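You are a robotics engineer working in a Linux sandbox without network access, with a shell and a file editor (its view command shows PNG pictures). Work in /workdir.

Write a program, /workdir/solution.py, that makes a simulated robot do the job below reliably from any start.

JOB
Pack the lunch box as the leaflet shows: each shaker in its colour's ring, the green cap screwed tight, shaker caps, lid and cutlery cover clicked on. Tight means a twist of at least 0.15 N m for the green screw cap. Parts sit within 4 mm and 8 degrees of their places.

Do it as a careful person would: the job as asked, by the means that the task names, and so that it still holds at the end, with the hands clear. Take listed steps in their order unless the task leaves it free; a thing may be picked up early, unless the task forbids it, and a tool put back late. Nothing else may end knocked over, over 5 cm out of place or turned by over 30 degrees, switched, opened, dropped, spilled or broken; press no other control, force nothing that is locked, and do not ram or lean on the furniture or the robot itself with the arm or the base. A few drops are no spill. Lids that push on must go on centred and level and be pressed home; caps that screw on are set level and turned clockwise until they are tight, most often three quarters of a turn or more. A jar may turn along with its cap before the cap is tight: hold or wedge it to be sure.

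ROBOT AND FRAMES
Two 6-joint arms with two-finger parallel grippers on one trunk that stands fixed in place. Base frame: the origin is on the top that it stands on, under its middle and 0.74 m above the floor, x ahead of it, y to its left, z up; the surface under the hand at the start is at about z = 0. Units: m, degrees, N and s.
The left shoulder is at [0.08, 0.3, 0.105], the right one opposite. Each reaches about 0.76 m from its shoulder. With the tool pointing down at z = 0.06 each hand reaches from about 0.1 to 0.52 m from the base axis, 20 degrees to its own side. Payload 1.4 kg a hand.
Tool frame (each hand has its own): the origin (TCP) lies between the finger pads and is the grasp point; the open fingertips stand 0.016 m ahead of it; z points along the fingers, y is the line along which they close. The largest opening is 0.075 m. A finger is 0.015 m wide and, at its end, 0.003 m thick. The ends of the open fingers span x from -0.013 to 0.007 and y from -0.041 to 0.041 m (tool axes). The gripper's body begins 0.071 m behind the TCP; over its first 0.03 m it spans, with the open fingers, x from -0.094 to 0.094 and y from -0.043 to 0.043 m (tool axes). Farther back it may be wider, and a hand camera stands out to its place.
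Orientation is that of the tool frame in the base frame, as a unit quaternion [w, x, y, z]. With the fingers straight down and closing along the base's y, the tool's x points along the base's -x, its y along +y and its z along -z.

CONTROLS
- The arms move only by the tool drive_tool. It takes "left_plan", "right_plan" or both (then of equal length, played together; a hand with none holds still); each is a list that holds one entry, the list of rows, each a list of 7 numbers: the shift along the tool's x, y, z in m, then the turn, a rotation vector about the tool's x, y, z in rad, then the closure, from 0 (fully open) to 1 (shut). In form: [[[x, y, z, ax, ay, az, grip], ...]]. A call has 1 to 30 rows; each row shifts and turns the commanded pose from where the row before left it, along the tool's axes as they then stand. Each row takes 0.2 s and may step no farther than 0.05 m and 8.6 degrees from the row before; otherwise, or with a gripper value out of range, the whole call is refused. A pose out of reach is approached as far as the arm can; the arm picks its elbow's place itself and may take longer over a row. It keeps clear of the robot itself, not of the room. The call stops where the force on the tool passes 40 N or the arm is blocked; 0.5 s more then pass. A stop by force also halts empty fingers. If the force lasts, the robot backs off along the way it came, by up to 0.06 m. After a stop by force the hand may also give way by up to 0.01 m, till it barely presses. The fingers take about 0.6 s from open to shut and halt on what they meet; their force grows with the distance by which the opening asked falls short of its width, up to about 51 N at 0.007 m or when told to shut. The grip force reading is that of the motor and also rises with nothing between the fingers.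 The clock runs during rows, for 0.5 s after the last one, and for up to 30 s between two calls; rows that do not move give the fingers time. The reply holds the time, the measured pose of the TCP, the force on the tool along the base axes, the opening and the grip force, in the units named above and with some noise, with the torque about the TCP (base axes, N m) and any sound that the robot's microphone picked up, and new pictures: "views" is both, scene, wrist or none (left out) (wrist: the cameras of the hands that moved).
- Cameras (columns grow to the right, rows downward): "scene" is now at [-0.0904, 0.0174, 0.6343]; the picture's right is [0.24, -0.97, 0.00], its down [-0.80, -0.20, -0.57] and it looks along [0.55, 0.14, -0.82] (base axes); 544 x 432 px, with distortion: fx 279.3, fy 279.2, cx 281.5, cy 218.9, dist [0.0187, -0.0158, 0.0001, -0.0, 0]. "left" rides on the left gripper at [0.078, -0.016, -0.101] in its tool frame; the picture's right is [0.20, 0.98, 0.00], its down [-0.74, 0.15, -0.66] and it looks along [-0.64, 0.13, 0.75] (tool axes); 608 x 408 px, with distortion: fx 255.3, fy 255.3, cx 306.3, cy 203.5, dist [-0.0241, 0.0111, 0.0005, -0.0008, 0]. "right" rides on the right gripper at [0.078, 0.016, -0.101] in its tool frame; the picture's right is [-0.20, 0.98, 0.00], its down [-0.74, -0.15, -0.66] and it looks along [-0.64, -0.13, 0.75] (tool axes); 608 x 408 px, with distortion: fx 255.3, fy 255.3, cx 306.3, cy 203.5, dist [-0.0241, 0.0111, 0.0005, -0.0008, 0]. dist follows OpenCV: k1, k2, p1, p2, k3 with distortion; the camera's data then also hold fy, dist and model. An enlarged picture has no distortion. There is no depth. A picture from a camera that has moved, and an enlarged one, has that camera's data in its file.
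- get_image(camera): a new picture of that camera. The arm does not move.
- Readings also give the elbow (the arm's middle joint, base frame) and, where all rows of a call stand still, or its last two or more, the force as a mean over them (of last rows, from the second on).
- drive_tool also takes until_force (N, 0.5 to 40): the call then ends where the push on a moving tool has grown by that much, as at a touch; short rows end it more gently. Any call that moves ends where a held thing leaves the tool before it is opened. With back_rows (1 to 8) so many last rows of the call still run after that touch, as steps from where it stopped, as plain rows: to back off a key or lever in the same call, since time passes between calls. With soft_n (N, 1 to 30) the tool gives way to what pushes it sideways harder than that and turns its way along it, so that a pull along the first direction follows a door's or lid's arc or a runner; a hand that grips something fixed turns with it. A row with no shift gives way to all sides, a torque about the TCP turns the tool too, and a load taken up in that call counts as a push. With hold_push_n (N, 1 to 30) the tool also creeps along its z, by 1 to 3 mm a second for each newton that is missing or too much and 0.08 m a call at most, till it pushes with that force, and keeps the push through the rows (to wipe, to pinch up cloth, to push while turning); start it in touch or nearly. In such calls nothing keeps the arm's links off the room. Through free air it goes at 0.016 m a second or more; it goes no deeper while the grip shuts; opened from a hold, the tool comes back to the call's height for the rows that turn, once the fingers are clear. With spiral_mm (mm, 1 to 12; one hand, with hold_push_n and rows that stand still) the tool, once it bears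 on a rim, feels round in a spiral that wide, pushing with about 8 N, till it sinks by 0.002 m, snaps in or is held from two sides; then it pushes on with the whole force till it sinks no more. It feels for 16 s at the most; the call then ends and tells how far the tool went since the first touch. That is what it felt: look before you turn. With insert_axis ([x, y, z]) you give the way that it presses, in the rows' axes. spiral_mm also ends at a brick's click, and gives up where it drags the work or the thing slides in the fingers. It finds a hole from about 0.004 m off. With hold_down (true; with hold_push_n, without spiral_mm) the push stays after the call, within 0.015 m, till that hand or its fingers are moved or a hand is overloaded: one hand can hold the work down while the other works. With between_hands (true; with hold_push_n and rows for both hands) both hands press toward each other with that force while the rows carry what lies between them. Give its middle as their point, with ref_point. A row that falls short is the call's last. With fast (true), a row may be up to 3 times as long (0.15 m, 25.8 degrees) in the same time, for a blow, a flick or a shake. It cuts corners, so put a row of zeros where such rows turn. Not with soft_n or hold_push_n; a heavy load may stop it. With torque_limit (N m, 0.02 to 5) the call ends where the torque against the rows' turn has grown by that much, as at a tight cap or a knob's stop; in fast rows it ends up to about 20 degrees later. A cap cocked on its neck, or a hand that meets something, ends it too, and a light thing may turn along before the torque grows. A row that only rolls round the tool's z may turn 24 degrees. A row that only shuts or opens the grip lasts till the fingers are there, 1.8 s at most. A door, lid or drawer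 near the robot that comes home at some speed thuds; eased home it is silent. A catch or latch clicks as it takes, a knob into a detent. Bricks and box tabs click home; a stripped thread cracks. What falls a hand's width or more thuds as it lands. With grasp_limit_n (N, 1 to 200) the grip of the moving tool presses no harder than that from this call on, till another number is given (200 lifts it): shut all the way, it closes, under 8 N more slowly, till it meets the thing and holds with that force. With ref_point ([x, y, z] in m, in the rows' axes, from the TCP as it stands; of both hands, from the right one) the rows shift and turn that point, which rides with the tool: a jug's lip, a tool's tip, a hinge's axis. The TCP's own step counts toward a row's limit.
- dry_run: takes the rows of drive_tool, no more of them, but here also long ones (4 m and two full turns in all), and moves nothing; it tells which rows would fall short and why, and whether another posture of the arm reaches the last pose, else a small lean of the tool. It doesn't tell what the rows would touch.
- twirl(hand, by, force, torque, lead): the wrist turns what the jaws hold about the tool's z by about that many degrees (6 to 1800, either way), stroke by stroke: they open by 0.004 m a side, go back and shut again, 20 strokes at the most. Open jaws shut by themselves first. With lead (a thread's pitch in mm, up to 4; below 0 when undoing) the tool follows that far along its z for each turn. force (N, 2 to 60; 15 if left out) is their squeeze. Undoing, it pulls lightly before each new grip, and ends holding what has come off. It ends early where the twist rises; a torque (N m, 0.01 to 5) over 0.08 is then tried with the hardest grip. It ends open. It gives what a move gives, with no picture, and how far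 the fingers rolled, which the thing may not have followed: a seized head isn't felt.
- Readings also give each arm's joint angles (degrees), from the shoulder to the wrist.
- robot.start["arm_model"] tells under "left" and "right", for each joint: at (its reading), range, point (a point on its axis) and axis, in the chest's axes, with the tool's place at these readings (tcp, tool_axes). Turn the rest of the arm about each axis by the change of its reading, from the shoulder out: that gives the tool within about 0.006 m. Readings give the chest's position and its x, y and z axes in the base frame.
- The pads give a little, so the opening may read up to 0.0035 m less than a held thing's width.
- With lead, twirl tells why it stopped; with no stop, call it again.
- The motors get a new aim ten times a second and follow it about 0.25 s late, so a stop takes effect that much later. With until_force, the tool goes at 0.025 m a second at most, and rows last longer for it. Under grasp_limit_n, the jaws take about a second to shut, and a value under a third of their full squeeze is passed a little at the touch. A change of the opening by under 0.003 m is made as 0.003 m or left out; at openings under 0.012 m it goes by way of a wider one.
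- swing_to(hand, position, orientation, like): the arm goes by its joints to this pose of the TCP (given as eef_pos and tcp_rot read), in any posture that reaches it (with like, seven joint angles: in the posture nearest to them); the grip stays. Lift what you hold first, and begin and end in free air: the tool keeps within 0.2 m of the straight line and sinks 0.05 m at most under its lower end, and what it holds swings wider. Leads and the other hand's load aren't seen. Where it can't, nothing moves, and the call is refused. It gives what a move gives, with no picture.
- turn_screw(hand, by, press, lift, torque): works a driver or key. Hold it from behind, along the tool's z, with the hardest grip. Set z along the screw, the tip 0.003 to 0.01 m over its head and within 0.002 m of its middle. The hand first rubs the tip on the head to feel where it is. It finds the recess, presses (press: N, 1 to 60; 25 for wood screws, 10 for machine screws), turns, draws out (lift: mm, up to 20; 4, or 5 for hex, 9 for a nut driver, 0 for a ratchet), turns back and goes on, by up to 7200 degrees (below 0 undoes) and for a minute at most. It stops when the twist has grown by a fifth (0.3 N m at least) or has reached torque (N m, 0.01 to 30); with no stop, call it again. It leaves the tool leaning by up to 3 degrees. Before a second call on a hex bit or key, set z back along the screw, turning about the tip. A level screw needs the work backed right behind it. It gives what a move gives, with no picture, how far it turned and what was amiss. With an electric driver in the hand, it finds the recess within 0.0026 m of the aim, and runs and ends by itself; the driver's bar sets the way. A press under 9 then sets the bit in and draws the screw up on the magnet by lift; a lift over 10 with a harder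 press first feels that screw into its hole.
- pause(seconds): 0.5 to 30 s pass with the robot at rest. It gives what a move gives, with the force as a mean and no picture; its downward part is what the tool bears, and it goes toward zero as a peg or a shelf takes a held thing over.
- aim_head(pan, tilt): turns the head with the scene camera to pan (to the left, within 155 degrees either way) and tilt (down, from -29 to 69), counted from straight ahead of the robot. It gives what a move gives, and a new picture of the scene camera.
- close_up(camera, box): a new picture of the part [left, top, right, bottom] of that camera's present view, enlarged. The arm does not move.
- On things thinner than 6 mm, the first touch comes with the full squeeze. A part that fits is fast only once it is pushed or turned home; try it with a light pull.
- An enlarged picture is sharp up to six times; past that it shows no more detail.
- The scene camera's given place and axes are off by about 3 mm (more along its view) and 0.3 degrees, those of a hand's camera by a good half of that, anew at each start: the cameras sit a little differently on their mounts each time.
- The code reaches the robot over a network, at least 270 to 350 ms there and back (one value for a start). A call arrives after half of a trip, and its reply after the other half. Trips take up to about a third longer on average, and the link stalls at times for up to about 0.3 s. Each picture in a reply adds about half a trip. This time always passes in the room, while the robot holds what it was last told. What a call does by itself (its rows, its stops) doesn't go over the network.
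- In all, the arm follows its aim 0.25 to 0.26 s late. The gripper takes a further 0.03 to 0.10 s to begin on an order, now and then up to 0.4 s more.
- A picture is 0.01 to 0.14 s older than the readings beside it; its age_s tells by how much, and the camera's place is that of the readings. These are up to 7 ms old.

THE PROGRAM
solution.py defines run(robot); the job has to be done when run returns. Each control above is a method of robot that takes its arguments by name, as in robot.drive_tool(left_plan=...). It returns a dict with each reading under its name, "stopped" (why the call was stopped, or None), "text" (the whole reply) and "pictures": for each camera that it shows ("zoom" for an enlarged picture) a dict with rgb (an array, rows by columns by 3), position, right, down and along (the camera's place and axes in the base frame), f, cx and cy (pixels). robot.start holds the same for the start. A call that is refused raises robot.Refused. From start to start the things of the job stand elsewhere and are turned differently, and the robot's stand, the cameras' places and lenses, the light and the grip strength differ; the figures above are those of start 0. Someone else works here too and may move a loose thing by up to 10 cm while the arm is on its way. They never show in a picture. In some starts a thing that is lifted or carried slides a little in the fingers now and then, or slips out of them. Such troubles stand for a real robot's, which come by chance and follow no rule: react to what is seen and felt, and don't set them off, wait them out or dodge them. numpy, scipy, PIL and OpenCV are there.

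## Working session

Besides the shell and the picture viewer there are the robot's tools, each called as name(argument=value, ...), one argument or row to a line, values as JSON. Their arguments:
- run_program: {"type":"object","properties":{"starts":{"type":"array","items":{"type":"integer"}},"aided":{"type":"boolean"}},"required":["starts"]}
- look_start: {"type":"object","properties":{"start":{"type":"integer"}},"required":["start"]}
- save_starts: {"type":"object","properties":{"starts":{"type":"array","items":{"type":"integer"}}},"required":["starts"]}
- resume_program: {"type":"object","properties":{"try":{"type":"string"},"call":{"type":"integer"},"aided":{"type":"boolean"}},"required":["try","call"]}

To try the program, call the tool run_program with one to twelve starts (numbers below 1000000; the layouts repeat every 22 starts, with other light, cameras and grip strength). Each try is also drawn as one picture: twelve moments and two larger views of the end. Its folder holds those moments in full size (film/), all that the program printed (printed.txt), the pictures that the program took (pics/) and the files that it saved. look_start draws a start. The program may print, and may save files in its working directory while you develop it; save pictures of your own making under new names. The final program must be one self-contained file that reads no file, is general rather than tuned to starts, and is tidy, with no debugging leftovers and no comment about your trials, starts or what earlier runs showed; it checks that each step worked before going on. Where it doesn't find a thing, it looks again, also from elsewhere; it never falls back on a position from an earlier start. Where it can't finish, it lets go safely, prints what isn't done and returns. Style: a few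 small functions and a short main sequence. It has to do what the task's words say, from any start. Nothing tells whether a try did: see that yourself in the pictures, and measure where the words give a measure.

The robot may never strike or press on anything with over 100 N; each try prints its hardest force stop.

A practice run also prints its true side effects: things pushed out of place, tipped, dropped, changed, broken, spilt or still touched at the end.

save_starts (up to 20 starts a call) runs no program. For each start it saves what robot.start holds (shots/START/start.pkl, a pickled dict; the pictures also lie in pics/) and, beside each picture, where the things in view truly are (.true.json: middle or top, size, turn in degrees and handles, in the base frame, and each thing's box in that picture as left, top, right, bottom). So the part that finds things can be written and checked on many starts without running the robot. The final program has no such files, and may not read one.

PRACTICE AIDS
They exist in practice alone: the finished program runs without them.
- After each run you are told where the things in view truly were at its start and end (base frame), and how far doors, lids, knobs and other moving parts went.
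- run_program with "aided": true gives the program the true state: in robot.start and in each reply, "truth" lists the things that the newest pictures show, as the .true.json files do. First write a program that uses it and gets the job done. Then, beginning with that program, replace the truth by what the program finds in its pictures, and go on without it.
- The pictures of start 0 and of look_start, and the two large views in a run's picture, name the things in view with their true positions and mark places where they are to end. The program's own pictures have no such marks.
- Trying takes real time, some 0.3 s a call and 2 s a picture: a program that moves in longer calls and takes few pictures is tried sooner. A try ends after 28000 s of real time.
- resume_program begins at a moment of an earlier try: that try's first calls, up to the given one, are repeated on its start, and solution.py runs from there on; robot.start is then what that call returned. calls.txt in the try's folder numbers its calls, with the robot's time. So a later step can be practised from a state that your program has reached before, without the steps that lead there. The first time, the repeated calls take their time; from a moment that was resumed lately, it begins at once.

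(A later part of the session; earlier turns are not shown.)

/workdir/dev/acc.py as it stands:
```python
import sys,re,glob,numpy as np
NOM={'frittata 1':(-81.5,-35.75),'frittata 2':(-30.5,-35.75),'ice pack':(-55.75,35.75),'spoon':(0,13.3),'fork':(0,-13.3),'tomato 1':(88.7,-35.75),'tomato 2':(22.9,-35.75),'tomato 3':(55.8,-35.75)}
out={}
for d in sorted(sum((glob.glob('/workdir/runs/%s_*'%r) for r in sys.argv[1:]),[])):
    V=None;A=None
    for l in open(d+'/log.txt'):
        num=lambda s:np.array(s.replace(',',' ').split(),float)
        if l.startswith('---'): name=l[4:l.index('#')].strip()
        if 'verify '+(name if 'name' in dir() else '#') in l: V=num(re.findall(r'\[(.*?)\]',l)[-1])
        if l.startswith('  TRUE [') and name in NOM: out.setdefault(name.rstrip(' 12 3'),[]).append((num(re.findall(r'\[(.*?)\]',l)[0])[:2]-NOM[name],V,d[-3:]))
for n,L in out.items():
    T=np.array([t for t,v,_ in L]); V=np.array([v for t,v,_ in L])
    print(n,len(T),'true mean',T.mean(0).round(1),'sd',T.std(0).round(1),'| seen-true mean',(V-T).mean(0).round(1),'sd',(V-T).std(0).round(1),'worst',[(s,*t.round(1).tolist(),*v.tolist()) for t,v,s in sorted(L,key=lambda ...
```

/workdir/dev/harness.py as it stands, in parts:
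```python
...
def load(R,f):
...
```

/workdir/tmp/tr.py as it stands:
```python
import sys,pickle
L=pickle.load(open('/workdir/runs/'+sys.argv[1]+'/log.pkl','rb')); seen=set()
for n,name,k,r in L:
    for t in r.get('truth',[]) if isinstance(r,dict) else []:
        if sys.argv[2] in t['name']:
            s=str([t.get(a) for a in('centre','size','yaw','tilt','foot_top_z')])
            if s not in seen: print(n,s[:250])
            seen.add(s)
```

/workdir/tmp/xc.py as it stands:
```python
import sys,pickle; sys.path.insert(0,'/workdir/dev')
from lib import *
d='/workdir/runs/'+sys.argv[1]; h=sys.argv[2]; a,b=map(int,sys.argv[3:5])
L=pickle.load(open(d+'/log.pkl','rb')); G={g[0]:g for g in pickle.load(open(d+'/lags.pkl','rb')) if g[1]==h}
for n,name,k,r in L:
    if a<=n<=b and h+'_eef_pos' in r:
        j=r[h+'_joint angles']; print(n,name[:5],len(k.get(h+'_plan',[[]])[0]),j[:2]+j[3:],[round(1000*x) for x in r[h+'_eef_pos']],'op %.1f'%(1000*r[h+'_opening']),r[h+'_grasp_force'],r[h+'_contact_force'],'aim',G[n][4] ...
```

```bash
cd /workdir; awk '/--- spoon/{f=1} f' runs/047_start130/log.txt | cut -c1-160 | head -90; python3 tmp/tr.py 047_start130 spoon | tail -5;  python3 tmp/tr.py 047_start130 "box" | tail -12; python3 dev/acc.py 045 046 047
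```

```text
--- spoon # 849
plan spoon 23.7 ('left', 35.0) None 5.5 18.2
  blur spoon 1.23
  locate spoon 0.88 187 [-1.2  2.2 -0.4 -0.  -0.1  0.8]
  locate spoon 0.99 381 [ 0.4 -0.4  0.6 -0.1 -0.1  0.2]
    settle 0 0.6 [ 1.5 -0.6  2.2]
  grasp spoon [ 3.2  0.4  4.  -0.1  0.  -0.1] opening 9.1 10 40.8
  blur lid 1.83
  side view 0.86 [60.  0. 15. -0. -0.  0.]
  in hand spoon 0.95 233 [ 1.1 -0.2  0.2  0.2 -0.6  0.3]
  locate lid 0.88 744 [-0.9  1.  -0.4  0.  -0.  -0.2]
    settle 0 7.6 [-1.2 -0.  -2.9]
  down [ 0.7 -0.   3.1 -0.1 -0.2  0.1] [ 0.7 -0.   3.1]
  blur spoon 1.22
  locate lid 0.85 874 [ 1.7  6.5 -0.7  0.1 -0.2 -0.2]
  verify spoon 0.95 173 [ 1.6  0.5  0.1 -0.1  0.   0.8] [1.6 0.5]
  TRUE [-2.2 13.4 59.   1. ] tilt 0 top 67
== checkpoint spoon call 880 t 1871.7 cpu 54
--- fork # 880
plan fork 21.0 ('left', 24.0) None 2.8 18.2
  blur fork 1.05
  locate fork 0.92 210 [-2.   1.2 -1.4  0.   0.2  0.7]
  locate fork 0.93 425 [-1.1 -0.5 -0.6 -0.   0.2  0.4]
    settle 0 0.7 [0.1 0.8 0.3]
  grasp fork [ 1.   1.   1.5 -0.3  0.2 -0.1] opening 9.0 10 37.6
  blur lid 1.53
  in hand fork 0.97 267 [ 0.6  0.3 -0.5 -0.3 -2.6  0.6]
  locate lid 0.97 690 [3.2 0.3 0.1 0.1 0.1 0.2]
    settle 0 5.6 [-3.   1.2 -1. ]
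  down [-2.5 -1.4  2.  -0.4  0.5 -0.1] [-2.5 -1.4  2. ]
  blur fork 0.99
  locate lid 0.95 909 [ 1.6  1.  -0.3  0.   0.1  0.5]
  verify fork 0.93 171 [-2.8 -0.1  0.  -0.  -0.1 -0.5] [-2.8 -0.1]
  TRUE [ -4.2 -13.5  59.   -0. ] tilt 0 top 67
== checkpoint fork call 910 t 1928.3 cpu 55
--- cover # 910
  locate lid 0.93 1117 [ 1.8 -3.2 -0.6  0.3  0.3  0.3]
  verify spoon 0.99 111 [-2.4  0.7  0.1  0.4  0.4  0.5] [-2.4  0.7]
  verify fork 0.94 190 [-3.4  0.9  0.1  0.4  0.9  0.2] [-3.4  0.9]
draw -1.7040927998261708 [-52.  55.  55.  22.  94. -88.] [437. 848.  55.] [-90. -64.]
  blur cover 0.91
  locate cover 0.93 281 [-0.5 -1.8 -2.  -0.   0.3 -0.3]
  blur cover 0.86
  locate cover 0.73 300 [ 1.7 -6.7  1.5  0.  -0.4 -1.6]
draw -3.4007746987708667 [-65.  44.  63.  46.  88.  84.] [352. 782.  58.] [-86. -69.]
  blur cover 0.88
  locate cover 0.74 318 [-0.1 -0.9  0.3  0.1  0.  -0.2]
  blur cover 0.89
  locate cover 0.7 322 [ 0.3 -1.2  0.9  0.1  0.  -0.5]
plan cover 7.3 ('left', 35.0) None 5.5 0.1
  blur lid 1.69
  locate lid 0.91 944 [ 0.1  0.4  0.   0.   0.1 -0.1]
  blur cover 1.4
  locate cover 0.75 260 [-0.1 -1.2  1.1  0.1  0.   0.1]
  locate cover 0.76 261 [0.7 0.1 0.5 0.1 0.  0.1]
    settle 0 1.4 [ 1.4 -1.   1.1]
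  grasp cover [ 1.6 -0.5  1.1  0.   0.1 -0.2] opening 11.0 12 40.5
  blur lid 2.13
  side view 0.97 [46. 39. 15. -0.  0. 40.]
  in hand cover 0.69 388 [-0.3  0.5  0.   0.8 -0.6 -0.1]
  locate lid 0.89 339 [ 2.2 -0.5  0.9  0.1  0.2 -0.1]
    settle 4 8.6 [-4.9  0.2 -7.1]
  press 8 [-0.5  0.4  5.9  0.1  0.2  0.2] 14.1
#976 the left tool went since the first touch: [0.0059, 0.0022, -0.001]
  felt [ 8.1  1.4  6.6 -0.4 -3.2  0.4]
  press 8 [ 6.6  1.6  5.7 -0.5 -3.   0.7] 6.1
  caught [ 6.6  1.6  5.7 -0.5 -3.   0.7]
  blur lid 2.13
  side view 0.97 [46. 39. 15. -0.  0. 40.]
  in hand cover 0.55 408 [ 0.9 -0.1 -0.3 -0.3  4.3 -0.3]
  locate lid 0.87 365 [ 1.8 -1.2  0.8  0.1  0.1 -0.1]
    settle 4 5.5 [-4.   1.3 -6. ]
  press 8 [-0.9  0.5  5.   0.3  0.4  0.2] 12.3
#992 the left tool went since the first touch: [0.0034, 0.0007, -0.0001]
  felt [ 4.7  2.2  6.6  1.2 -3.7  0.2]
  press 8 [ 3.1  2.4  5.4  1.2 -3.2  0.6] 7.6
  caught [ 3.1  2.4  5.4  1.2 -3.2  0.6]
  blur lid 2.05
  side view 0.97 [46. 39. 15. -0.  0. 40.]
  in hand cover 0.49 413 [ 1.3 -0.5  0.6 -0.3  3.9 -0.5]
  locate lid 0.86 307 [ 1.5 -1.3  0.8  0.1  0.1 -0. ]
    settle 0 8.2 [-3.3  0.8 -3.3]
  press 8 [-1.1  1.1  3.  -0.   0.3  0.7] 14.7
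  press 14 [-2.3  0.8  0.6 -0.3  0.3  0.9] 20.4
  press 20 [-4.5 -1.2 -4.3 -1.2  1.   1.1] 20.8
  press 26 [-5.9 -1.2 -5.3 -1.2  1.1  1.2] 27.5
  press 31 [-6.2 -0.9 -6.  -1.3  1.3  1.3] 30.6
  press 36 [-6.7 -1.3 -7.  -1.3  1.5  1.5] 34.7
  press 42 [-7.9 -1.2 -7.8 -1.5  1.7  1.6] 40.0
  caught [ 38.3  60.3 128.8  20.7 -24.9   2.3]
878 [[0.236, 0.535, 0.063], [0.135, 0.02, 0.008], -171.0, 0, [0.059, 0.067]]
908 [[0.235, 0.533, 0.063], [0.135, 0.02, 0.008], -171.0, 0, [0.059, 0.067]]
974 [[0.236, 0.533, 0.063], [0.135, 0.02, 0.008], -171.0, 0, [0.059, 0.067]]
976 [[0.236, 0.534, 0.063], [0.135, 0.02, 0.008], -171.0, 0, [0.059, 0.067]]
1075 [[0.237, 0.534, 0.063], [0.135, 0.02, 0.008], -171.0, 0, [0.059, 0.067]]
156 [[0.243, 0.564, 0.022], [0.226, 0.146, 0.042], -169.0, 0, [0.0, 0.044]]
157 [[0.239, 0.559, 0.022], [0.226, 0.146, 0.042], -171.0, 0, [0.0, 0.043]]
159 [[0.239, 0.559, 0.021], [0.226, 0.146, 0.042], -171.0, 0, [0.0, 0.042]]
207 [[0.236, 0.559, 0.021], [0.226, 0.146, 0.042], -171.0, 0, [0.0, 0.042]]
208 [[0.235, 0.559, 0.021], [0.226, 0.146, 0.042], -171.0, 0, [0.0, 0.042]]
263 [[0.236, 0.556, 0.021], [0.226, 0.146, 0.042], -171.0, 0, [0.0, 0.042]]
742 [[0.237, 0.556, 0.021], [0.226, 0.146, 0.042], -171.0, 0, [0.0, 0.042]]
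878 [[0.232, 0.548, 0.021], [0.226, 0.146, 0.042], -172.0, 0, [0.0, 0.042]]
908 [[0.231, 0.547, 0.021], [0.226, 0.146, 0.042], -171.0, 0, [0.0, 0.042]]
916 [[0.231, 0.547, 0.054], [0.233, 0.153, 0.039], 9.0, 0, [0.034, 0.073]]
992 [[0.232, 0.548, 0.021], [0.226, 0.146, 0.042], -171.0, 0, [0.0, 0.042]]
992 [[0.232, 0.548, 0.054], [0.233, 0.153, 0.039], 9.0, 0, [0.034, 0.073]]Traceback (most recent call last):
  File "/workdir/dev/acc.py", line 6, in <module>
    for l in open(d+'/log.txt'):
             ~~~~^^^^^^^^^^^^^^
FileNotFoundError: [Errno 2] No such file or directory: '/workdir/runs/045_start20/log.txt'
```

```bash
cd /workdir; python3 tmp/xc.py 047_start174 left 812 825 | cut -c1-220; python3 tmp/xc.py 047_start130 left 868 879 | cut -c1-220; python3 tmp/tr.py 047_start174 spoon | tail -5; python3 tmp/tr.py 047_start174 "box" | tail -6; sed -i 's#^    V=None;A=None#    V=None;A=None\n    if not __import__("os").path.exists(d+"/log.txt"): continue#' dev/acc.py; python3 dev/acc.py 046 047
```

```text
812 drive 13 [-65.2, -5.6, 115.1, 52.4, 60.9, -61.0] [228, 551, 109] op 9.0 41.3 [0.0, -0.7, 0.9] aim [-64.8  -4.5 115.5  52.1  61.7 -60.7]
813 drive 4 [-65.1, -4.9, 116.7, 50.7, 61.0, -61.0] [228, 551, 99] op 9.0 40.4 [-0.9, -0.3, 1.4] aim [-64.8  -4.2 117.5  49.8  61.8 -60.7]
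814 drive 4 [-65.1, -4.9, 118.0, 49.0, 61.0, -61.0] [229, 552, 94] op 9.0 41.3 [-0.7, 0.6, 1.1] aim [-64.8  -4.2 118.6  48.6  61.6 -60.9]
815 drive 4 [-65.1, -4.9, 118.7, 48.3, 61.0, -61.1] [228, 551, 91] op 9.0 41.0 [-0.9, 1.2, 0.9] aim [-65.   -4.  119.2  47.9  61.5 -61.1]
816 drive 4 [-65.1, -4.6, 119.3, 47.4, 61.0, -61.1] [228, 552, 87] op 9.0 41.3 [-1.0, 0.3, 1.2] aim [-65.1  -3.7 119.9  47.1  61.3 -61.3]
817 drive 4 [-65.2, -4.3, 120.0, 46.7, 61.0, -61.1] [228, 551, 83] op 9.0 41.2 [0.4, -0.1, 1.3] aim [-65.1  -3.5 120.7  46.1  61.2 -61.3]
818 drive 4 [-65.2, -4.3, 120.6, 45.7, 60.8, -61.1] [229, 552, 80] op 9.0 40.7 [-0.7, -1.2, 3.0] aim [-65.1  -3.2 121.5  45.1  61.1 -61.5]
819 drive 3 [-65.2, -4.3, 120.8, 45.2, 60.6, -61.1] [230, 552, 80] op 9.0 41.5 [-0.6, 0.2, 4.4] aim [-65.1  -3.1 121.6  45.1  61.1 -61.6]
820 drive 3 [-65.2, -4.3, 120.9, 45.2, 60.6, -61.2] [230, 552, 80] op 9.0 41.1 [-1.0, -0.3, 4.3] aim [-65.1  -2.9 121.6  45.4  61.3 -61.7]
821 drive 3 [-65.2, -4.3, 120.8, 45.2, 60.6, -61.2] [230, 553, 80] op 9.0 40.8 [0.3, 0.1, 2.2] aim [-65.2  -4.3 120.9  45.2  60.6 -61.2]
822 drive 3 [-65.2, -4.4, 120.8, 45.4, 60.5, -61.1] [230, 552, 81] op 14.0 0.0 [0.2, 1.3, 1.8] aim [-65.2  -4.3 120.9  45.2  60.6 -61.2]
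823 drive 6 [-65.2, -5.8, 115.7, 52.0, 60.7, -61.1] [228, 550, 108] op 15.0 0.0 [0.2, 0.3, -1.7] aim [-65.2  -6.6 114.3  53.   60.6 -61.2]
824 drive 8 [-65.3, -5.4, 114.9, 52.3, 60.6, -61.1] [229, 552, 110] op 15.0 0.1 [0.2, -0.1, 1.7] aim [-64.8  -4.7 115.5  51.7  61.5 -60.7]
868 drive 13 [-62.8, -8.3, 118.7, 45.9, 64.6, -50.0] [235, 550, 107] op 9.0 40.9 [-1.6, 0.2, 2.0] aim [-62.2  -7.4 119.4  45.1  65.4 -49.4]
869 drive 8 [-62.7, -8.2, 118.9, 45.7, 64.6, -49.7] [235, 550, 106] op 9.0 40.6 [0.3, -0.1, 0.9] aim [-62.2  -7.4 119.5  45.   65.3 -49.3]
870 drive 4 [-62.5, -7.9, 120.7, 43.5, 64.7, -49.5] [236, 550, 97] op 9.0 40.4 [-1.7, -0.5, 1.1] aim [-62.2  -7.1 121.5  42.7  65.2 -49.3]
871 drive 4 [-62.5, -7.9, 121.8, 42.3, 64.7, -49.5] [236, 549, 92] op 9.0 41.0 [0.1, -0.5, 0.8] aim [-62.3  -7.1 122.6  41.6  65.1 -49.5]
872 drive 4 [-62.6, -7.4, 122.3, 41.7, 64.7, -49.6] [236, 549, 88] op 9.0 40.6 [-0.2, 0.4, 1.8] aim [-62.4  -6.9 123.3  40.8  64.9 -49.6]
873 drive 4 [-62.6, -7.4, 123.2, 40.6, 64.7, -49.6] [235, 549, 84] op 9.0 40.5 [-0.6, 0.4, 1.3] aim [-62.5  -6.9 124.3  39.6  64.8 -49.7]
874 drive 4 [-62.7, -7.3, 124.1, 39.7, 64.7, -49.6] [235, 549, 80] op 9.0 40.4 [0.3, -0.3, 0.8] aim [-62.6  -6.8 125.1  38.6  64.6 -49.9]
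875 drive 4 [-62.7, -7.4, 124.3, 39.4, 64.6, -49.7] [235, 549, 79] op 9.0 40.6 [-1.6, 0.4, 7.5] aim [-62.6  -6.6 125.9  37.6  64.4 -50. ]
876 drive 3 [-62.8, -7.4, 124.3, 39.4, 64.6, -49.6] [234, 550, 80] op 9.0 41.2 [0.2, -1.0, 2.6] aim [-62.7  -7.4 124.3  39.4  64.6 -49.7]
877 drive 3 [-62.8, -7.5, 124.2, 39.2, 64.7, -49.7] [235, 550, 80] op 13.6 0.1 [-0.4, -0.7, 1.1] aim [-62.7  -7.4 124.3  39.4  64.6 -49.7]
878 drive 6 [-62.7, -8.8, 118.6, 46.7, 65.0, -49.6] [233, 548, 109] op 15.0 0.0 [1.3, 0.2, -0.9] aim [-62.7  -9.6 117.6  47.3  64.6 -49.7]
879 drive 8 [-62.6, -8.6, 118.3, 46.3, 64.7, -49.6] [235, 550, 110] op 15.0 0.0 [-0.3, 1.3, 1.5] aim [-62.2  -7.6 118.9  45.8  65.5 -49.2]
817 [[0.235, 0.545, 0.066], [0.135, 0.02, 0.008], -180.0, 1, [0.061, 0.071]]
818 [[0.236, 0.546, 0.064], [0.135, 0.02, 0.008], -180.0, 0, [0.059, 0.068]]
819 [[0.237, 0.546, 0.063], [0.135, 0.02, 0.008], -180.0, 0, [0.059, 0.067]]
823 [[0.236, 0.545, 0.063], [0.135, 0.02, 0.008], -180.0, 0, [0.059, 0.067]]
983 [[0.236, 0.546, 0.063], [0.135, 0.02, 0.008], -180.0, 0, [0.059, 0.067]]
856 [[0.232, 0.557, 0.021], [0.226, 0.146, 0.042], -180.0, 0, [0.0, 0.042]]
865 [[0.231, 0.557, 0.054], [0.233, 0.153, 0.039], 0.0, 0, [0.034, 0.073]]
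922 [[0.232, 0.557, 0.054], [0.233, 0.153, 0.039], 0.0, 0, [0.034, 0.073]]
932 [[0.232, 0.558, 0.054], [0.233, 0.153, 0.039], 0.0, 0, [0.034, 0.073]]
969 [[0.231, 0.558, 0.021], [0.226, 0.146, 0.042], -180.0, 0, [0.0, 0.042]]
969 [[0.231, 0.558, 0.054], [0.233, 0.153, 0.039], 0.0, 0, [0.034, 0.073]]
frittata 46 true mean [0.5 0.1] sd [0.8 1.3] | seen-true mean [-0.1  0.2] sd [0.5 0.5] worst [('t87', 1.4, -2.5, 0.9, -1.2), ('t78', 1.3, -2.5, 0.3, -1.5), ('t56', 0.5, -2.5, -0.0, -1.8), ('153', 1.6, 2.0, 1.7, 1.3)]
ice pack 23 true mean [0.3 0.4] sd [0.9 1.2] | seen-true mean [0.1 0.1] sd [0.6 0.5] worst [('230', 0.4, -2.8, 0.1, -2.0), ('224', -2.6, 0.2, -1.9, 0.6), ('223', 1.0, 2.1, 0.5, 1.4), ('t87', 1.9, -0.5, 1.8, 0.1)]
tomato 69 true mean [ 0.3 -0. ] sd [0.6 0.9] | seen-true mean [-0.3 -0. ] sd [0.6 0.6] worst [('153', -1.3, -2.2, -0.6, -1.5), ('t87', 0.1, -2.0, 0.0, -1.2), ('226', 1.6, 1.2, 1.2, -0.0), ('t20', 1.1, 1.6, -0.2, 0.8)]
spoon 19 true mean [-1.  -0.4] sd [1.7 1.1] | seen-true mean [0.2 0.3] sd [1.3 0.4] worst [('174', -5.0, -1.3, -4.2, -1.3), ('196', -3.8, 0.8, -3.3, 0.7), ('t78', -3.1, 0.0, -2.3, -0.1), ('t87', -2.6, -1.4, -2.4, -1.3)]
fork 19 true mean [-0.1  0.8] sd [1.6 1.3] | seen-true mean [-0. -0.] sd [0.9 0.5] worst [('130', -4.2, -0.2, -2.8, -0.1), ('174', -3.0, -1.7, -1.9, -1.1), ('223', 1.7, 2.4, 0.4, 2.0), ('196', -2.4, 1.4, -1.6, 1.0)]
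```

```bash
cd /workdir; cat tmp/k65.py; cat tmp/vw.py; cat dev/pic.py; for s in 152 196; do echo == $s; awk '/--- cover/{f=1} f' runs/047_start$s/log.txt | grep -vE "blur|side view" | cut -c1-130 | head -60; done
```

```text
import sys; sys.path.insert(0,'/workdir/tmp')
from vw import *
run='/workdir/runs/'+sys.argv[1]
K=pickle.load(open(run+'/kept.pkl','rb'))
for k in K[:int(sys.argv[2])]:
    t=k['truth']; n=TRUE.get(k['name'],k['name'])
    if n in t:
        T=t[n][0]; s='%d %s est %s true c %s yaw %s tilt %s'%(k['n'],k['name'],np.r_[carried(k['pose'],(0,0,18)),heading(k['pose'][:,0])].round(1),(1000*np.array(T['centre'])).round(1),T['yaw'],T['tilt'])
        if 'lunch box' in t: B=t['lunch box'][0]; s+=' | box est-true %s'%(np.r_[k['parts']['box'][:2,3]-1000*np.array(B['centre'][:2]),wrapped(heading(k['parts']['box'][:,0])-B['yaw'])].round(1))
        print(s)
import sys; sys.path.insert(0,'/workdir/dev')
from harness import *
G['note']=lambda *a:0
def files(run):
    L=pickle.load(open(run+'/log.pkl','rb')); P=[c for c in L if c[1] in('get_image','close_up','aim_head')]
    F=sorted(glob.glob(run+'/pics/*.png'),key=lambda f:int(os.path.basename(f).split('_')[0]))[-len(P):]
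    op={}; out={}
    for c in L:
        for h in SIDE:
            if h+'_opening' in c[3]: op[h]=1000*c[3][h+'_opening']
        if c in P[:0] or c[1] in('get_image','close_up','aim_head'): out[c[0]]=(c[2].get('camera','scene'),F[len(out)],dict(op))
    return out
def view_at(scene,F,call):
    cam,f,op=F[call]; v=View(load_pic(f))
    if cam=='scene': return v
    arm=scene.arms[cam=='right']; arm.joints=v.joints=joints_for(arm.hand,v.pose@inv(arm.stated_mount)); v.opening=op[cam]; return arm.place(v)
"""pic.py RUN call...: the pictures taken at (or first after) these calls, side by side in tmp/a.png."""
import sys,pickle,glob,os; sys.path.insert(0,'/workdir/dev')
from mont import mont
run='/workdir/runs/'+sys.argv[1]; L=pickle.load(open(run+'/log.pkl','rb'))
P=[c for c in L if c[1] in('get_image','close_up','aim_head')]
F=sorted(glob.glob(run+'/pics/*.png'),key=lambda f:int(os.path.basename(f).split('_')[0]))[-len(P):]
K=[[i for i,c in enumerate(P) if c[0]>=int(n)][0] for n in sys.argv[2:]]
mont([F[k] for k in K],'/workdir/tmp/a.png',min(len(K),3),0.85,[P[k][0] for k in K])
== 152
--- cover # 908
  locate lid 0.89 1059 [ 2.5  2.8 -0.7  0.1  0.1  0.2]
  verify spoon 0.99 109 [-1.3  1.6  0.   0.1  0.2 -0.1] [-1.3  1.6]
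  verify fork 0.9 164 [ 0.7  0.7 -0.   0.   0.6  0.6] [0.7 0.7]
draw -1.6030790141342897 [-52.  55.  55.  22.  94. -87.] [422. 857.  55.] [-88. -66.]
  locate cover 0.93 295 [-1.7  0.5 -1.2 -0.1  0.3  0.5]
  locate cover 0.74 305 [ 2.6 -5.8  1.9  0.  -0.3 -2. ]
draw -3.310044191415556 [-65.  45.  60.  47.  89.  85.] [339. 791.  59.] [-84. -71.]
  locate cover 0.73 320 [ 0.1 -2.5  0.3  0.1  0.   0.1]
  wide cover 0.69 0.69 [ 0.8 -1.   1.6  0.   0.   0.6]
  locate cover 0.69 316 [-1.3 -0.6  0.8  0.1  0.   0.7]
plan cover 7.7 ('left', 35.0) None 5.5 0.1
  locate lid 0.9 918 [-0.2  0.2 -0.1  0.   0.  -0.1]
  locate cover 0.75 248 [-0.  -0.4  0.6  0.  -0.  -0.2]
  locate cover 0.75 251 [ 0.1 -0.   0.2  0.   0.   0. ]
    settle 0 0.8 [ 0.1 -0.2 -0. ]
  grasp cover [ 0.3  0.8 -0.8 -0.3  0.  -0. ] opening 11.0 12 40.9
  in hand cover 0.76 376 [-0.9  0.3  0.9  0.5 -0.4 -0.1]
  locate lid 0.87 371 [ 1.5  0.8  1.  -0.1  0.1  0.1]
    settle 4 6.1 [-4.4 -0.4 -6.9]
  press 8 [-1.3  0.2  4.7  0.   0.3  0.5] 13.4
#972 the left tool went since the first touch: [0.0059, 0.002, -0.0007]
  felt [ 8.1  1.5  6.   0.7 -3.8  0.2]
  press 8 [ 6.7  2.   4.7  0.6 -3.6  0.4] 5.2
  caught [ 6.7  2.   4.7  0.6 -3.6  0.4]
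  in hand cover 0.44 376 [-0.1 -0.  -0.9 -1.   0.9 -1.4]

Trouble: the cover has slipped in the fingers
--- cover # 979
  in hand cover 0.58 395 [ 1.2 -0.2 -1.3 -0.2  5.1 -0.3]
    settle 0 4.7 [-8.5  2.8 -3.1]
  locate lid 0.95 1058 [ 2.3  2.3 -0.7  0.1  0.1  0.3]
  verify spoon 0.99 108 [-1.3  1.7  0.   0.1  0.2 -0.2] [-1.3  1.7]
  verify fork 0.96 163 [ 0.7  0.7 -0.   0.   0.6  0.6] [0.7 0.7]
plan cover 7.7 ('left', 35.0) None 5.5 0.1
  locate lid 0.9 924 [-0.1 -0.4  0.1  0.   0.   0.1]
  locate cover 0.72 255 [ 4.3 -4.3  1.5  0.1 -0.  -0.7]
  locate cover 0.72 247 [0.5 0.1 0.  0.1 0.  0. ]
    settle 0 2.4 [-0.3 -0.5 -0.1]
  grasp cover [-1.3 -0.3 -1.1 -0.1 -0.3  0.1] opening 11.0 12 42.1
  in hand cover 0.77 364 [-3.8 -0.  -0.9  0.1 -3.6  0.3]
  locate lid 0.99 114 [ 0.1  0.3  0.4 -0.  -0.1  0. ]
    settle 4 7.4 [-4.7  0.3 -7.3]
  press 8 [-0.6  0.5  3.8  0.1  0.2  0.6] 12.4
  press 14 [-2.1  1.2  2.9  0.1  0.6  0.9] 18.5
  press 20 [-4.5 -1.7 -2.  -0.7  1.2  0.8] 22.0
  press 26 [-5.2 -2.2 -3.3 -1.   1.6  0.9] 26.2
  press 31 [-5.7 -1.8 -4.1 -1.1  1.6  0.9] 29.0
  press 36 [-6.2 -2.3 -4.8 -1.1  1.8  1. ] 33.9
  press 42 [-7.  -2.5 -5.8 -1.2  2.1  1.2] 38.0
#1040 the left tool went since the first touch: [-0.0019, -0.0019, 0.0005]
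  felt [-0.7  0.8  6.6  2.6 -4.2  1.2]
  press 8 [-1.3  0.7  5.6  2.5 -4.   1.3] 4.7
  caught [-1.3  0.7  5.6  2.5 -4.   1.3]
  in hand cover 0.71 386 [ 0.3  0.1 -1.7  0.2  6.4 -0.1]
  locate lid 1.0 95 [ 0.8 -0.2  0.6 -0.  -0.1  0.2]
    settle 4 7.6 [-4.6  0.6 -6.5]
  press 8 [-1.4  0.6  6.5 -0.1  0.4  0.5] 14.5
#1056 the left tool went since the first touch: [-0.0025, 0.0005, -0.0002]
  felt [-0.3  1.5  6.5 -0.9 -4.8  0.8]
== 196
--- cover # 930
  locate lid 0.9 1044 [ 2.4  1.9 -1.1  0.2  0.   0. ]
  verify spoon 0.99 111 [-4.3  1.   0.  -0.1  0.1 -0.9] [-4.3  1. ]
  verify fork 0.98 146 [-2.   1.2  0.  -0.   0.7  0.5] [-2.   1.2]
draw -1.606729975195495 [-52.  55.  55.  22.  94. -87.] [425. 857.  55.] [-88. -66.]
  locate cover 0.94 279 [-0.8 -0.6 -0.4 -0.   0.4  0.7]
  locate cover 0.74 313 [ 1.1 -5.6  1.4 -0.  -0.3 -1.2]
draw -3.3833957975767164 [-65.  45.  61.  47.  89.  85.] [342. 789.  60.] [-84. -71.]
  locate cover 0.73 330 [ 0.8 -2.1  0.5  0.1  0.   0. ]
  wide cover 0.7 0.7 [-0.9 -1.7  1.3  0.   0.  -0.2]
  locate cover 0.7 320 [-0.3 -1.4  0.7  0.1  0.  -0.1]
plan cover 6.2 ('left', 35.0) None 5.5 0.1
  locate lid 0.89 942 [ 0.4  0.3  0.2  0.   0.  -0.2]
  locate cover 0.75 254 [-0.7 -0.4  1.   0.  -0.  -0.2]
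  locate cover 0.75 257 [-0.5  0.1  0.2  0.   0.   0.1]
    settle 0 1.1 [ 0.1 -0.7  0.2]
  grasp cover [-0.3 -0.4 -0.7  0.2  0.2 -0.1] opening 11.1 12 40.8
  in hand cover 0.7 382 [-0.9  0.3  0.6  0.4 -0.5 -0.3]
  locate lid 0.87 374 [ 1.3  0.8  0.9 -0.1  0.2  0. ]
    settle 4 6.2 [-4.5  0.3 -7.2]
  press 8 [-1.4  0.9  5.3  0.1  0.4  0.4] 12.4
#992 the left tool went since the first touch: [0.0029, 0.001, -0.0007]
  felt [ 4.6  2.1  6.4  0.1 -3.7  0.8]
  press 8 [ 3.4  2.2  4.9  0.1 -3.3  1. ] 6.9
  caught [ 3.4  2.2  4.9  0.1 -3.3  1. ]
  in hand cover 0.56 401 [ 0.9 -0.2 -0.2 -0.2  4.4 -0.6]
  locate lid 0.86 357 [ 1.   0.4  0.9 -0.1  0.1  0.1]
    settle 0 8.8 [-4.   1.4 -4.2]
  press 8 [-0.6  1.8  4.1  0.3  0.1  0.4] 17.0
  press 14 [-2.1  1.2  1.6  0.4  0.3  0.8] 20.8
  press 20 [-3.8 -1.  -3.1 -0.4  0.9  0.8] 24.1
  press 26 [-4.5 -1.  -4.  -0.5  1.1  1. ] 28.1
  press 31 [-5.4 -1.3 -5.  -0.6  1.2  1. ] 32.6
  press 36 [-5.9 -1.1 -5.3 -0.7  1.5  1.2] 36.2
#1014 STOP stopped in row 1 (left hand): the force on the tool passed its limit at 40 N (the readings are from after the stop); th
#1017 the left tool went since the first touch: [0.0062, 0.001, -0.0009]
  felt [ 9.3  2.5  5.2 -0.3 -4.6  1.1]
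  press 8 [ 7.5  3.1  3.9 -0.2 -4.3  1.3] 5.3
  press 14 [ 6.6  1.7  2.5 -0.6 -3.9  1.3] 11.1
  press 20 [ 5.3  1.3  0.1 -0.9 -3.6  1.6] 19.1
  press 26 [ 4.2 -0.7 -4.3 -1.5 -3.   1.7] 21.2
  press 31 [ 2.9 -0.3 -5.1 -1.6 -2.9  1.8] 24.9
  press 36 [ 2.  -0.5 -5.9 -1.7 -2.6  1.9] 28.9
  press 42 [ 1.  -0.6 -6.6 -1.8 -2.4  2.1] 34.8
  caught [ 1.  -0.6 -6.6 -1.8 -2.4  2.1]
  in hand cover 0.45 412 [ 0.5 -0.8  0.8 -0.8  3.9 -0.7]

Trouble: the cover has slipped in the fingers
--- cover # 1030
  in hand cover 0.47 413 [ 1.7 -0.8 -0.1 -0.3  4.5 -0.6]
    settle 0 1.1 [ 0.2 -0.2 -1. ]
  locate lid 0.87 1077 [ 1.   1.2 -1.2  0.1  0.   0.4]
  verify spoon 1.0 111 [-4.4  1.   0.  -0.1  0.2 -1. ] [-4.4  1. ]
  verify fork 0.98 145 [-1.9  1.2  0.  -0.   0.7  0.4] [-1.9  1.2]
plan cover 6.1 ('left', 35.0) None 5.5 0.1
  locate lid 0.89 940 [-0.9 -0.4  0.2  0.   0.   0.2]
  locate cover 0.98 261 [18.2 -3.6  0.4  0.   0.1 -1.3]
  locate cover 0.97 260 [ 0.2 -0.4 -0.2  0.   0.1  0.1]
  locate cover 0.97 259 [0.1 0.  0.1 0.  0.  0.1]
    settle 0 2.1 [1.6 0.1 2. ]
```

```bash
cd /workdir; cat > tmp/cv.py <<'E'
import sys,pickle,numpy as np
L=pickle.load(open('/workdir/runs/'+sys.argv[1]+'/log.pkl','rb')); a,b=map(int,sys.argv[2:4]); lid=None
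for n,name,k,r in L:
    T={t['name']:t for t in r.get('truth') or []}
    lid=T.get('lunch box lid',T.get('lunch box',lid))
    if a<=n<=b and 'cutlery cover' in T:
        c=T['cutlery cover']; y=np.radians(lid['yaw']); d=1000*(np.array(c['centre'])-lid['centre'])
        print(n,name[:5],'dx %.1f dy %.1f'%(d[0]*np.cos(y)+d[1]*np.sin(y),-d[0]*np.sin(y)+d[1]*np.cos(y)),'yaw',c['yaw']-lid['yaw'],'tilt',c['tilt'],c['foot_top_z'],lid['name'],lid['centre'],lid['yaw'],r.get('left_contact_force'))
E
python3 tmp/cv.py 047_start196 975 1012; python3 tmp/cv.py 047_start152 960 975; python3 dev/pic.py 047_start196 970 975 997; ls runs/047_start196/fits | tail -50 | tr '\n' ' '
```

```text
975 drive dx -100.2 dy -205.6 yaw 193.0 tilt 0 [0.0, 0.021] lunch box lid [0.245, 0.548, 0.054] -178.0 [-0.6, 1.4, 0.8]
976 drive dx -100.2 dy -205.6 yaw 193.0 tilt 0 [0.0, 0.021] lunch box lid [0.245, 0.548, 0.054] -178.0 [-0.4, 0.1, 1.3]
977 drive dx -100.2 dy -205.6 yaw 193.0 tilt 0 [0.0, 0.021] lunch box lid [0.245, 0.548, 0.054] -178.0 [0.0, -0.1, 0.8]
978 drive dx -100.2 dy -205.6 yaw 193.0 tilt 0 [0.0, 0.021] lunch box lid [0.245, 0.548, 0.054] -178.0 [-0.9, 0.5, -0.6]
979 drive dx -100.1 dy -202.6 yaw 194.0 tilt 0 [0.0, 0.021] lunch box lid [0.245, 0.548, 0.054] -178.0 [0.3, 1.8, 0.9]
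980 drive dx -100.1 dy -201.6 yaw 193.0 tilt 1 [0.074, 0.097] lunch box lid [0.245, 0.548, 0.054] -178.0 [-1.5, -4.7, -2.8]
981 drive dx 35.9 dy 25.8 yaw 220.0 tilt 1 [0.106, 0.13] lunch box lid [0.245, 0.548, 0.054] -178.0 [-0.1, 1.8, 1.1]
982 get_i dx 35.9 dy 25.8 yaw 220.0 tilt 1 [0.106, 0.13] lunch box lid [0.245, 0.548, 0.054] -178.0 None
983 get_i dx 35.9 dy 25.8 yaw 220.0 tilt 1 [0.106, 0.13] lunch box lid [0.245, 0.548, 0.054] -178.0 None
984 drive dx -16.0 dy 0.6 yaw 180.0 tilt 1 [0.09, 0.114] lunch box lid [0.245, 0.548, 0.054] -178.0 [-0.6, 0.8, 0.8]
985 drive dx -16.0 dy 0.6 yaw 180.0 tilt 1 [0.081, 0.105] lunch box lid [0.245, 0.548, 0.054] -178.0 [-0.6, -0.7, 0.7]
986 drive dx -16.0 dy 0.6 yaw 180.0 tilt 1 [0.075, 0.1] lunch box lid [0.245, 0.548, 0.054] -178.0 [-0.3, 0.7, 0.7]
987 drive dx -15.0 dy 1.5 yaw 180.0 tilt 1 [0.073, 0.097] lunch box lid [0.245, 0.548, 0.054] -178.0 [-0.5, 0.7, 1.3]
988 drive dx -16.0 dy 0.6 yaw 180.0 tilt 1 [0.07, 0.095] lunch box lid [0.245, 0.548, 0.054] -178.0 [-1.1, 0.3, 3.1]
989 drive dx -16.0 dy 0.6 yaw 180.0 tilt 1 [0.07, 0.095] lunch box lid [0.245, 0.548, 0.054] -178.0 [0.5, 0.2, 5.9]
990 drive dx -16.0 dy 0.6 yaw 180.0 tilt 3 [0.065, 0.094] lunch box lid [0.245, 0.548, 0.054] -178.0 [-1.1, 2.3, 12.4]
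991 drive dx -16.0 dy 0.6 yaw 180.0 tilt 3 [0.065, 0.094] lunch box lid [0.245, 0.548, 0.054] -178.0 [0.3, -1.4, 2.0]
992 drive dx -20.0 dy -0.3 yaw 180.0 tilt 3 [0.065, 0.094] lunch box lid [0.245, 0.548, 0.054] -178.0 [-4.5, -1.4, 10.4]
993 swing dx -20.0 dy -0.3 yaw 180.0 tilt 3 [0.065, 0.094] lunch box lid [0.245, 0.548, 0.054] -178.0 [-1.8, 0.2, 3.6]
994 drive dx -20.0 dy -0.3 yaw 180.0 tilt 3 [0.065, 0.094] lunch box lid [0.245, 0.548, 0.054] -178.0 [-0.8, 1.2, 6.9]
995 drive dx -20.0 dy -0.3 yaw 180.0 tilt 3 [0.065, 0.094] lunch box lid [0.245, 0.548, 0.054] -178.0 [-1.4, -0.5, 2.0]
996 drive dx -12.9 dy 3.5 yaw 180.0 tilt 7 [0.076, 0.118] lunch box lid [0.245, 0.548, 0.054] -178.0 [-0.5, -2.4, -2.4]
997 drive dx 34.9 dy 25.8 yaw 220.0 tilt 7 [0.096, 0.136] lunch box lid [0.245, 0.548, 0.054] -178.0 [-0.4, 2.1, 1.4]
998 get_i dx 34.9 dy 25.8 yaw 220.0 tilt 7 [0.096, 0.136] lunch box lid [0.245, 0.548, 0.054] -178.0 None
999 get_i dx 34.9 dy 25.8 yaw 220.0 tilt 7 [0.096, 0.136] lunch box lid [0.245, 0.548, 0.054] -178.0 None
1000 drive dx -17.0 dy 0.6 yaw 180.0 tilt 3 [0.089, 0.118] lunch box lid [0.245, 0.548, 0.054] -178.0 [-1.0, -0.8, 1.2]
1001 drive dx -18.0 dy 0.6 yaw 179.0 tilt 2 [0.09, 0.119] lunch box lid [0.245, 0.548, 0.054] -178.0 [-0.6, 1.1, 1.8]
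1002 drive dx -18.0 dy 1.6 yaw 179.0 tilt 3 [0.08, 0.108] lunch box lid [0.245, 0.548, 0.054] -178.0 [-0.8, -0.2, 0.3]
1003 drive dx -18.0 dy 1.6 yaw 179.0 tilt 3 [0.076, 0.104] lunch box lid [0.245, 0.548, 0.054] -178.0 [-0.8, -0.1, 1.0]
1004 drive dx -18.0 dy 1.6 yaw 179.0 tilt 2 [0.071, 0.099] lunch box lid [0.245, 0.548, 0.054] -178.0 [0.4, 0.3, -0.2]
1005 drive dx -19.0 dy -0.3 yaw 179.0 tilt 2 [0.069, 0.097] lunch box lid [0.245, 0.548, 0.054] -178.0 [-0.9, -0.6, 1.2]
1006 drive dx -18.0 dy -0.4 yaw 180.0 tilt 2 [0.067, 0.095] lunch box lid [0.245, 0.548, 0.054] -178.0 [-0.6, 1.6, 4.8]
1007 drive dx -19.0 dy -0.3 yaw 180.0 tilt 3 [0.066, 0.095] lunch box lid [0.245, 0.548, 0.054] -178.0 [-0.8, 0.7, 9.1]
1008 drive dx -19.0 dy -0.3 yaw 180.0 tilt 3 [0.065, 0.095] lunch box lid [0.245, 0.548, 0.054] -178.0 [-2.3, 1.5, 17.0]
1009 drive dx -19.0 dy -0.3 yaw 180.0 tilt 3 [0.065, 0.094] lunch box lid [0.245, 0.548, 0.054] -178.0 [-3.5, 3.1, 20.8]
1010 drive dx -19.0 dy -0.3 yaw 180.0 tilt 3 [0.065, 0.094] lunch box lid [0.245, 0.548, 0.054] -178.0 [-1.7, 0.8, 24.1]
1011 drive dx -19.0 dy -0.3 yaw 180.0 tilt 3 [0.065, 0.094] lunch box lid [0.245, 0.548, 0.054] -178.0 [-1.6, -0.7, 28.1]
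1012 drive dx -19.0 dy -0.3 yaw 180.0 tilt 3 [0.065, 0.094] lunch box lid [0.245, 0.548, 0.054] -178.0 [-2.5, 0.2, 32.6]
960 get_i dx 35.3 dy 24.8 yaw 220.0 tilt 1 [0.107, 0.131] lunch box lid [0.236, 0.555, 0.054] -171.0 None
961 get_i dx 35.3 dy 24.8 yaw 220.0 tilt 1 [0.107, 0.131] lunch box lid [0.236, 0.555, 0.054] -171.0 None
962 drive dx -14.0 dy 1.2 yaw 180.0 tilt 1 [0.089, 0.114] lunch box lid [0.236, 0.555, 0.054] -171.0 [-1.2, 0.9, 0.5]
963 drive dx -13.3 dy -0.9 yaw 180.0 tilt 1 [0.09, 0.115] lunch box lid [0.236, 0.555, 0.054] -171.0 [-0.7, 0.0, 0.3]
964 drive dx -14.3 dy -0.8 yaw 180.0 tilt 1 [0.093, 0.117] lunch box lid [0.236, 0.555, 0.054] -171.0 [-0.3, 0.3, 1.3]
965 drive dx -14.3 dy -0.8 yaw 180.0 tilt 1 [0.083, 0.107] lunch box lid [0.236, 0.555, 0.054] -171.0 [0.9, 0.2, 0.8]
966 drive dx -14.1 dy 0.2 yaw 180.0 tilt 1 [0.076, 0.1] lunch box lid [0.236, 0.555, 0.054] -171.0 [-0.3, 0.9, 1.8]
967 drive dx -14.3 dy -0.8 yaw 180.0 tilt 1 [0.075, 0.099] lunch box lid [0.236, 0.555, 0.054] -171.0 [-0.8, 0.8, -0.1]
968 drive dx -14.1 dy 0.2 yaw 180.0 tilt 1 [0.07, 0.094] lunch box lid [0.236, 0.555, 0.054] -171.0 [-1.4, 0.5, 4.4]
969 drive dx -14.1 dy 0.2 yaw 180.0 tilt 1 [0.07, 0.094] lunch box lid [0.236, 0.555, 0.054] -171.0 [-1.2, 1.4, 7.2]
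970 drive dx -14.1 dy 0.2 yaw 180.0 tilt 3 [0.065, 0.094] lunch box lid [0.236, 0.555, 0.054] -171.0 [-1.7, 2.2, 13.4]
971 drive dx -14.1 dy 0.2 yaw 180.0 tilt 3 [0.065, 0.094] lunch box lid [0.236, 0.555, 0.054] -171.0 [-0.4, -0.5, 2.9]
972 drive dx -20.4 dy -0.8 yaw 180.0 tilt 3 [0.065, 0.094] lunch box lid [0.237, 0.555, 0.054] -171.0 [-1.9, 1.7, 10.4]
973 swing dx -20.4 dy -0.8 yaw 180.0 tilt 3 [0.065, 0.095] lunch box lid [0.237, 0.555, 0.054] -171.0 [-1.1, -1.3, 1.9]
974 drive dx -20.4 dy -0.8 yaw 180.0 tilt 3 [0.065, 0.095] lunch box lid [0.237, 0.555, 0.054] -171.0 [-0.5, 0.2, 5.2]
975 drive dx -20.4 dy -0.8 yaw 180.0 tilt 3 [0.065, 0.095] lunch box lid [0.237, 0.555, 0.054] -171.0 [0.5, -1.0, 1.1]
827_2_lid.jpg 838_3_box.jpg 839_4_lid.jpg 839_5_box.jpg 862_6_spoon.jpg 862_7_fork.jpg 862_8_spoon.jpg 865_0_fork.jpg 865_1_spoon.jpg 865_2_spoon.jpg 865_3_spoon.jpg 865_9_spoon.jpg 867_4_spoon.jpg 874_5_spoon.jpg 886_6_lid.jpg 887_7_spoon.jpg 887_8_lid.jpg 899_0_lid.jpg 899_9_lid.jpg 902_1_fork.jpg 902_2_fork.jpg 904_3_fork.jpg 915_4_lid.jpg 916_5_fork.jpg 916_6_lid.jpg 930_7_lid.jpg 930_8_lid.jpg 937_9_lid.jpg 944_0_cover.jpg 944_1_cover.jpg 953_2_cover.jpg 953_3_cover.jpg 956_4_cover.jpg 956_5_cover.jpg 965_6_cover.jpg 965_7_cover.jpg 965_8_cover.jpg 967_0_lid.jpg 967_9_lid.jpg 969_1_cover.jpg 969_2_cover.jpg 971_3_cover.jpg 982_4_lid.jpg 983_5_cover.jpg 983_6_cover.jpg 983_7_lid.jpg 998_8_lid.jpg 999_0_cover.jpg 999_1_lid.jpg 999_9_cover.jpg 
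```

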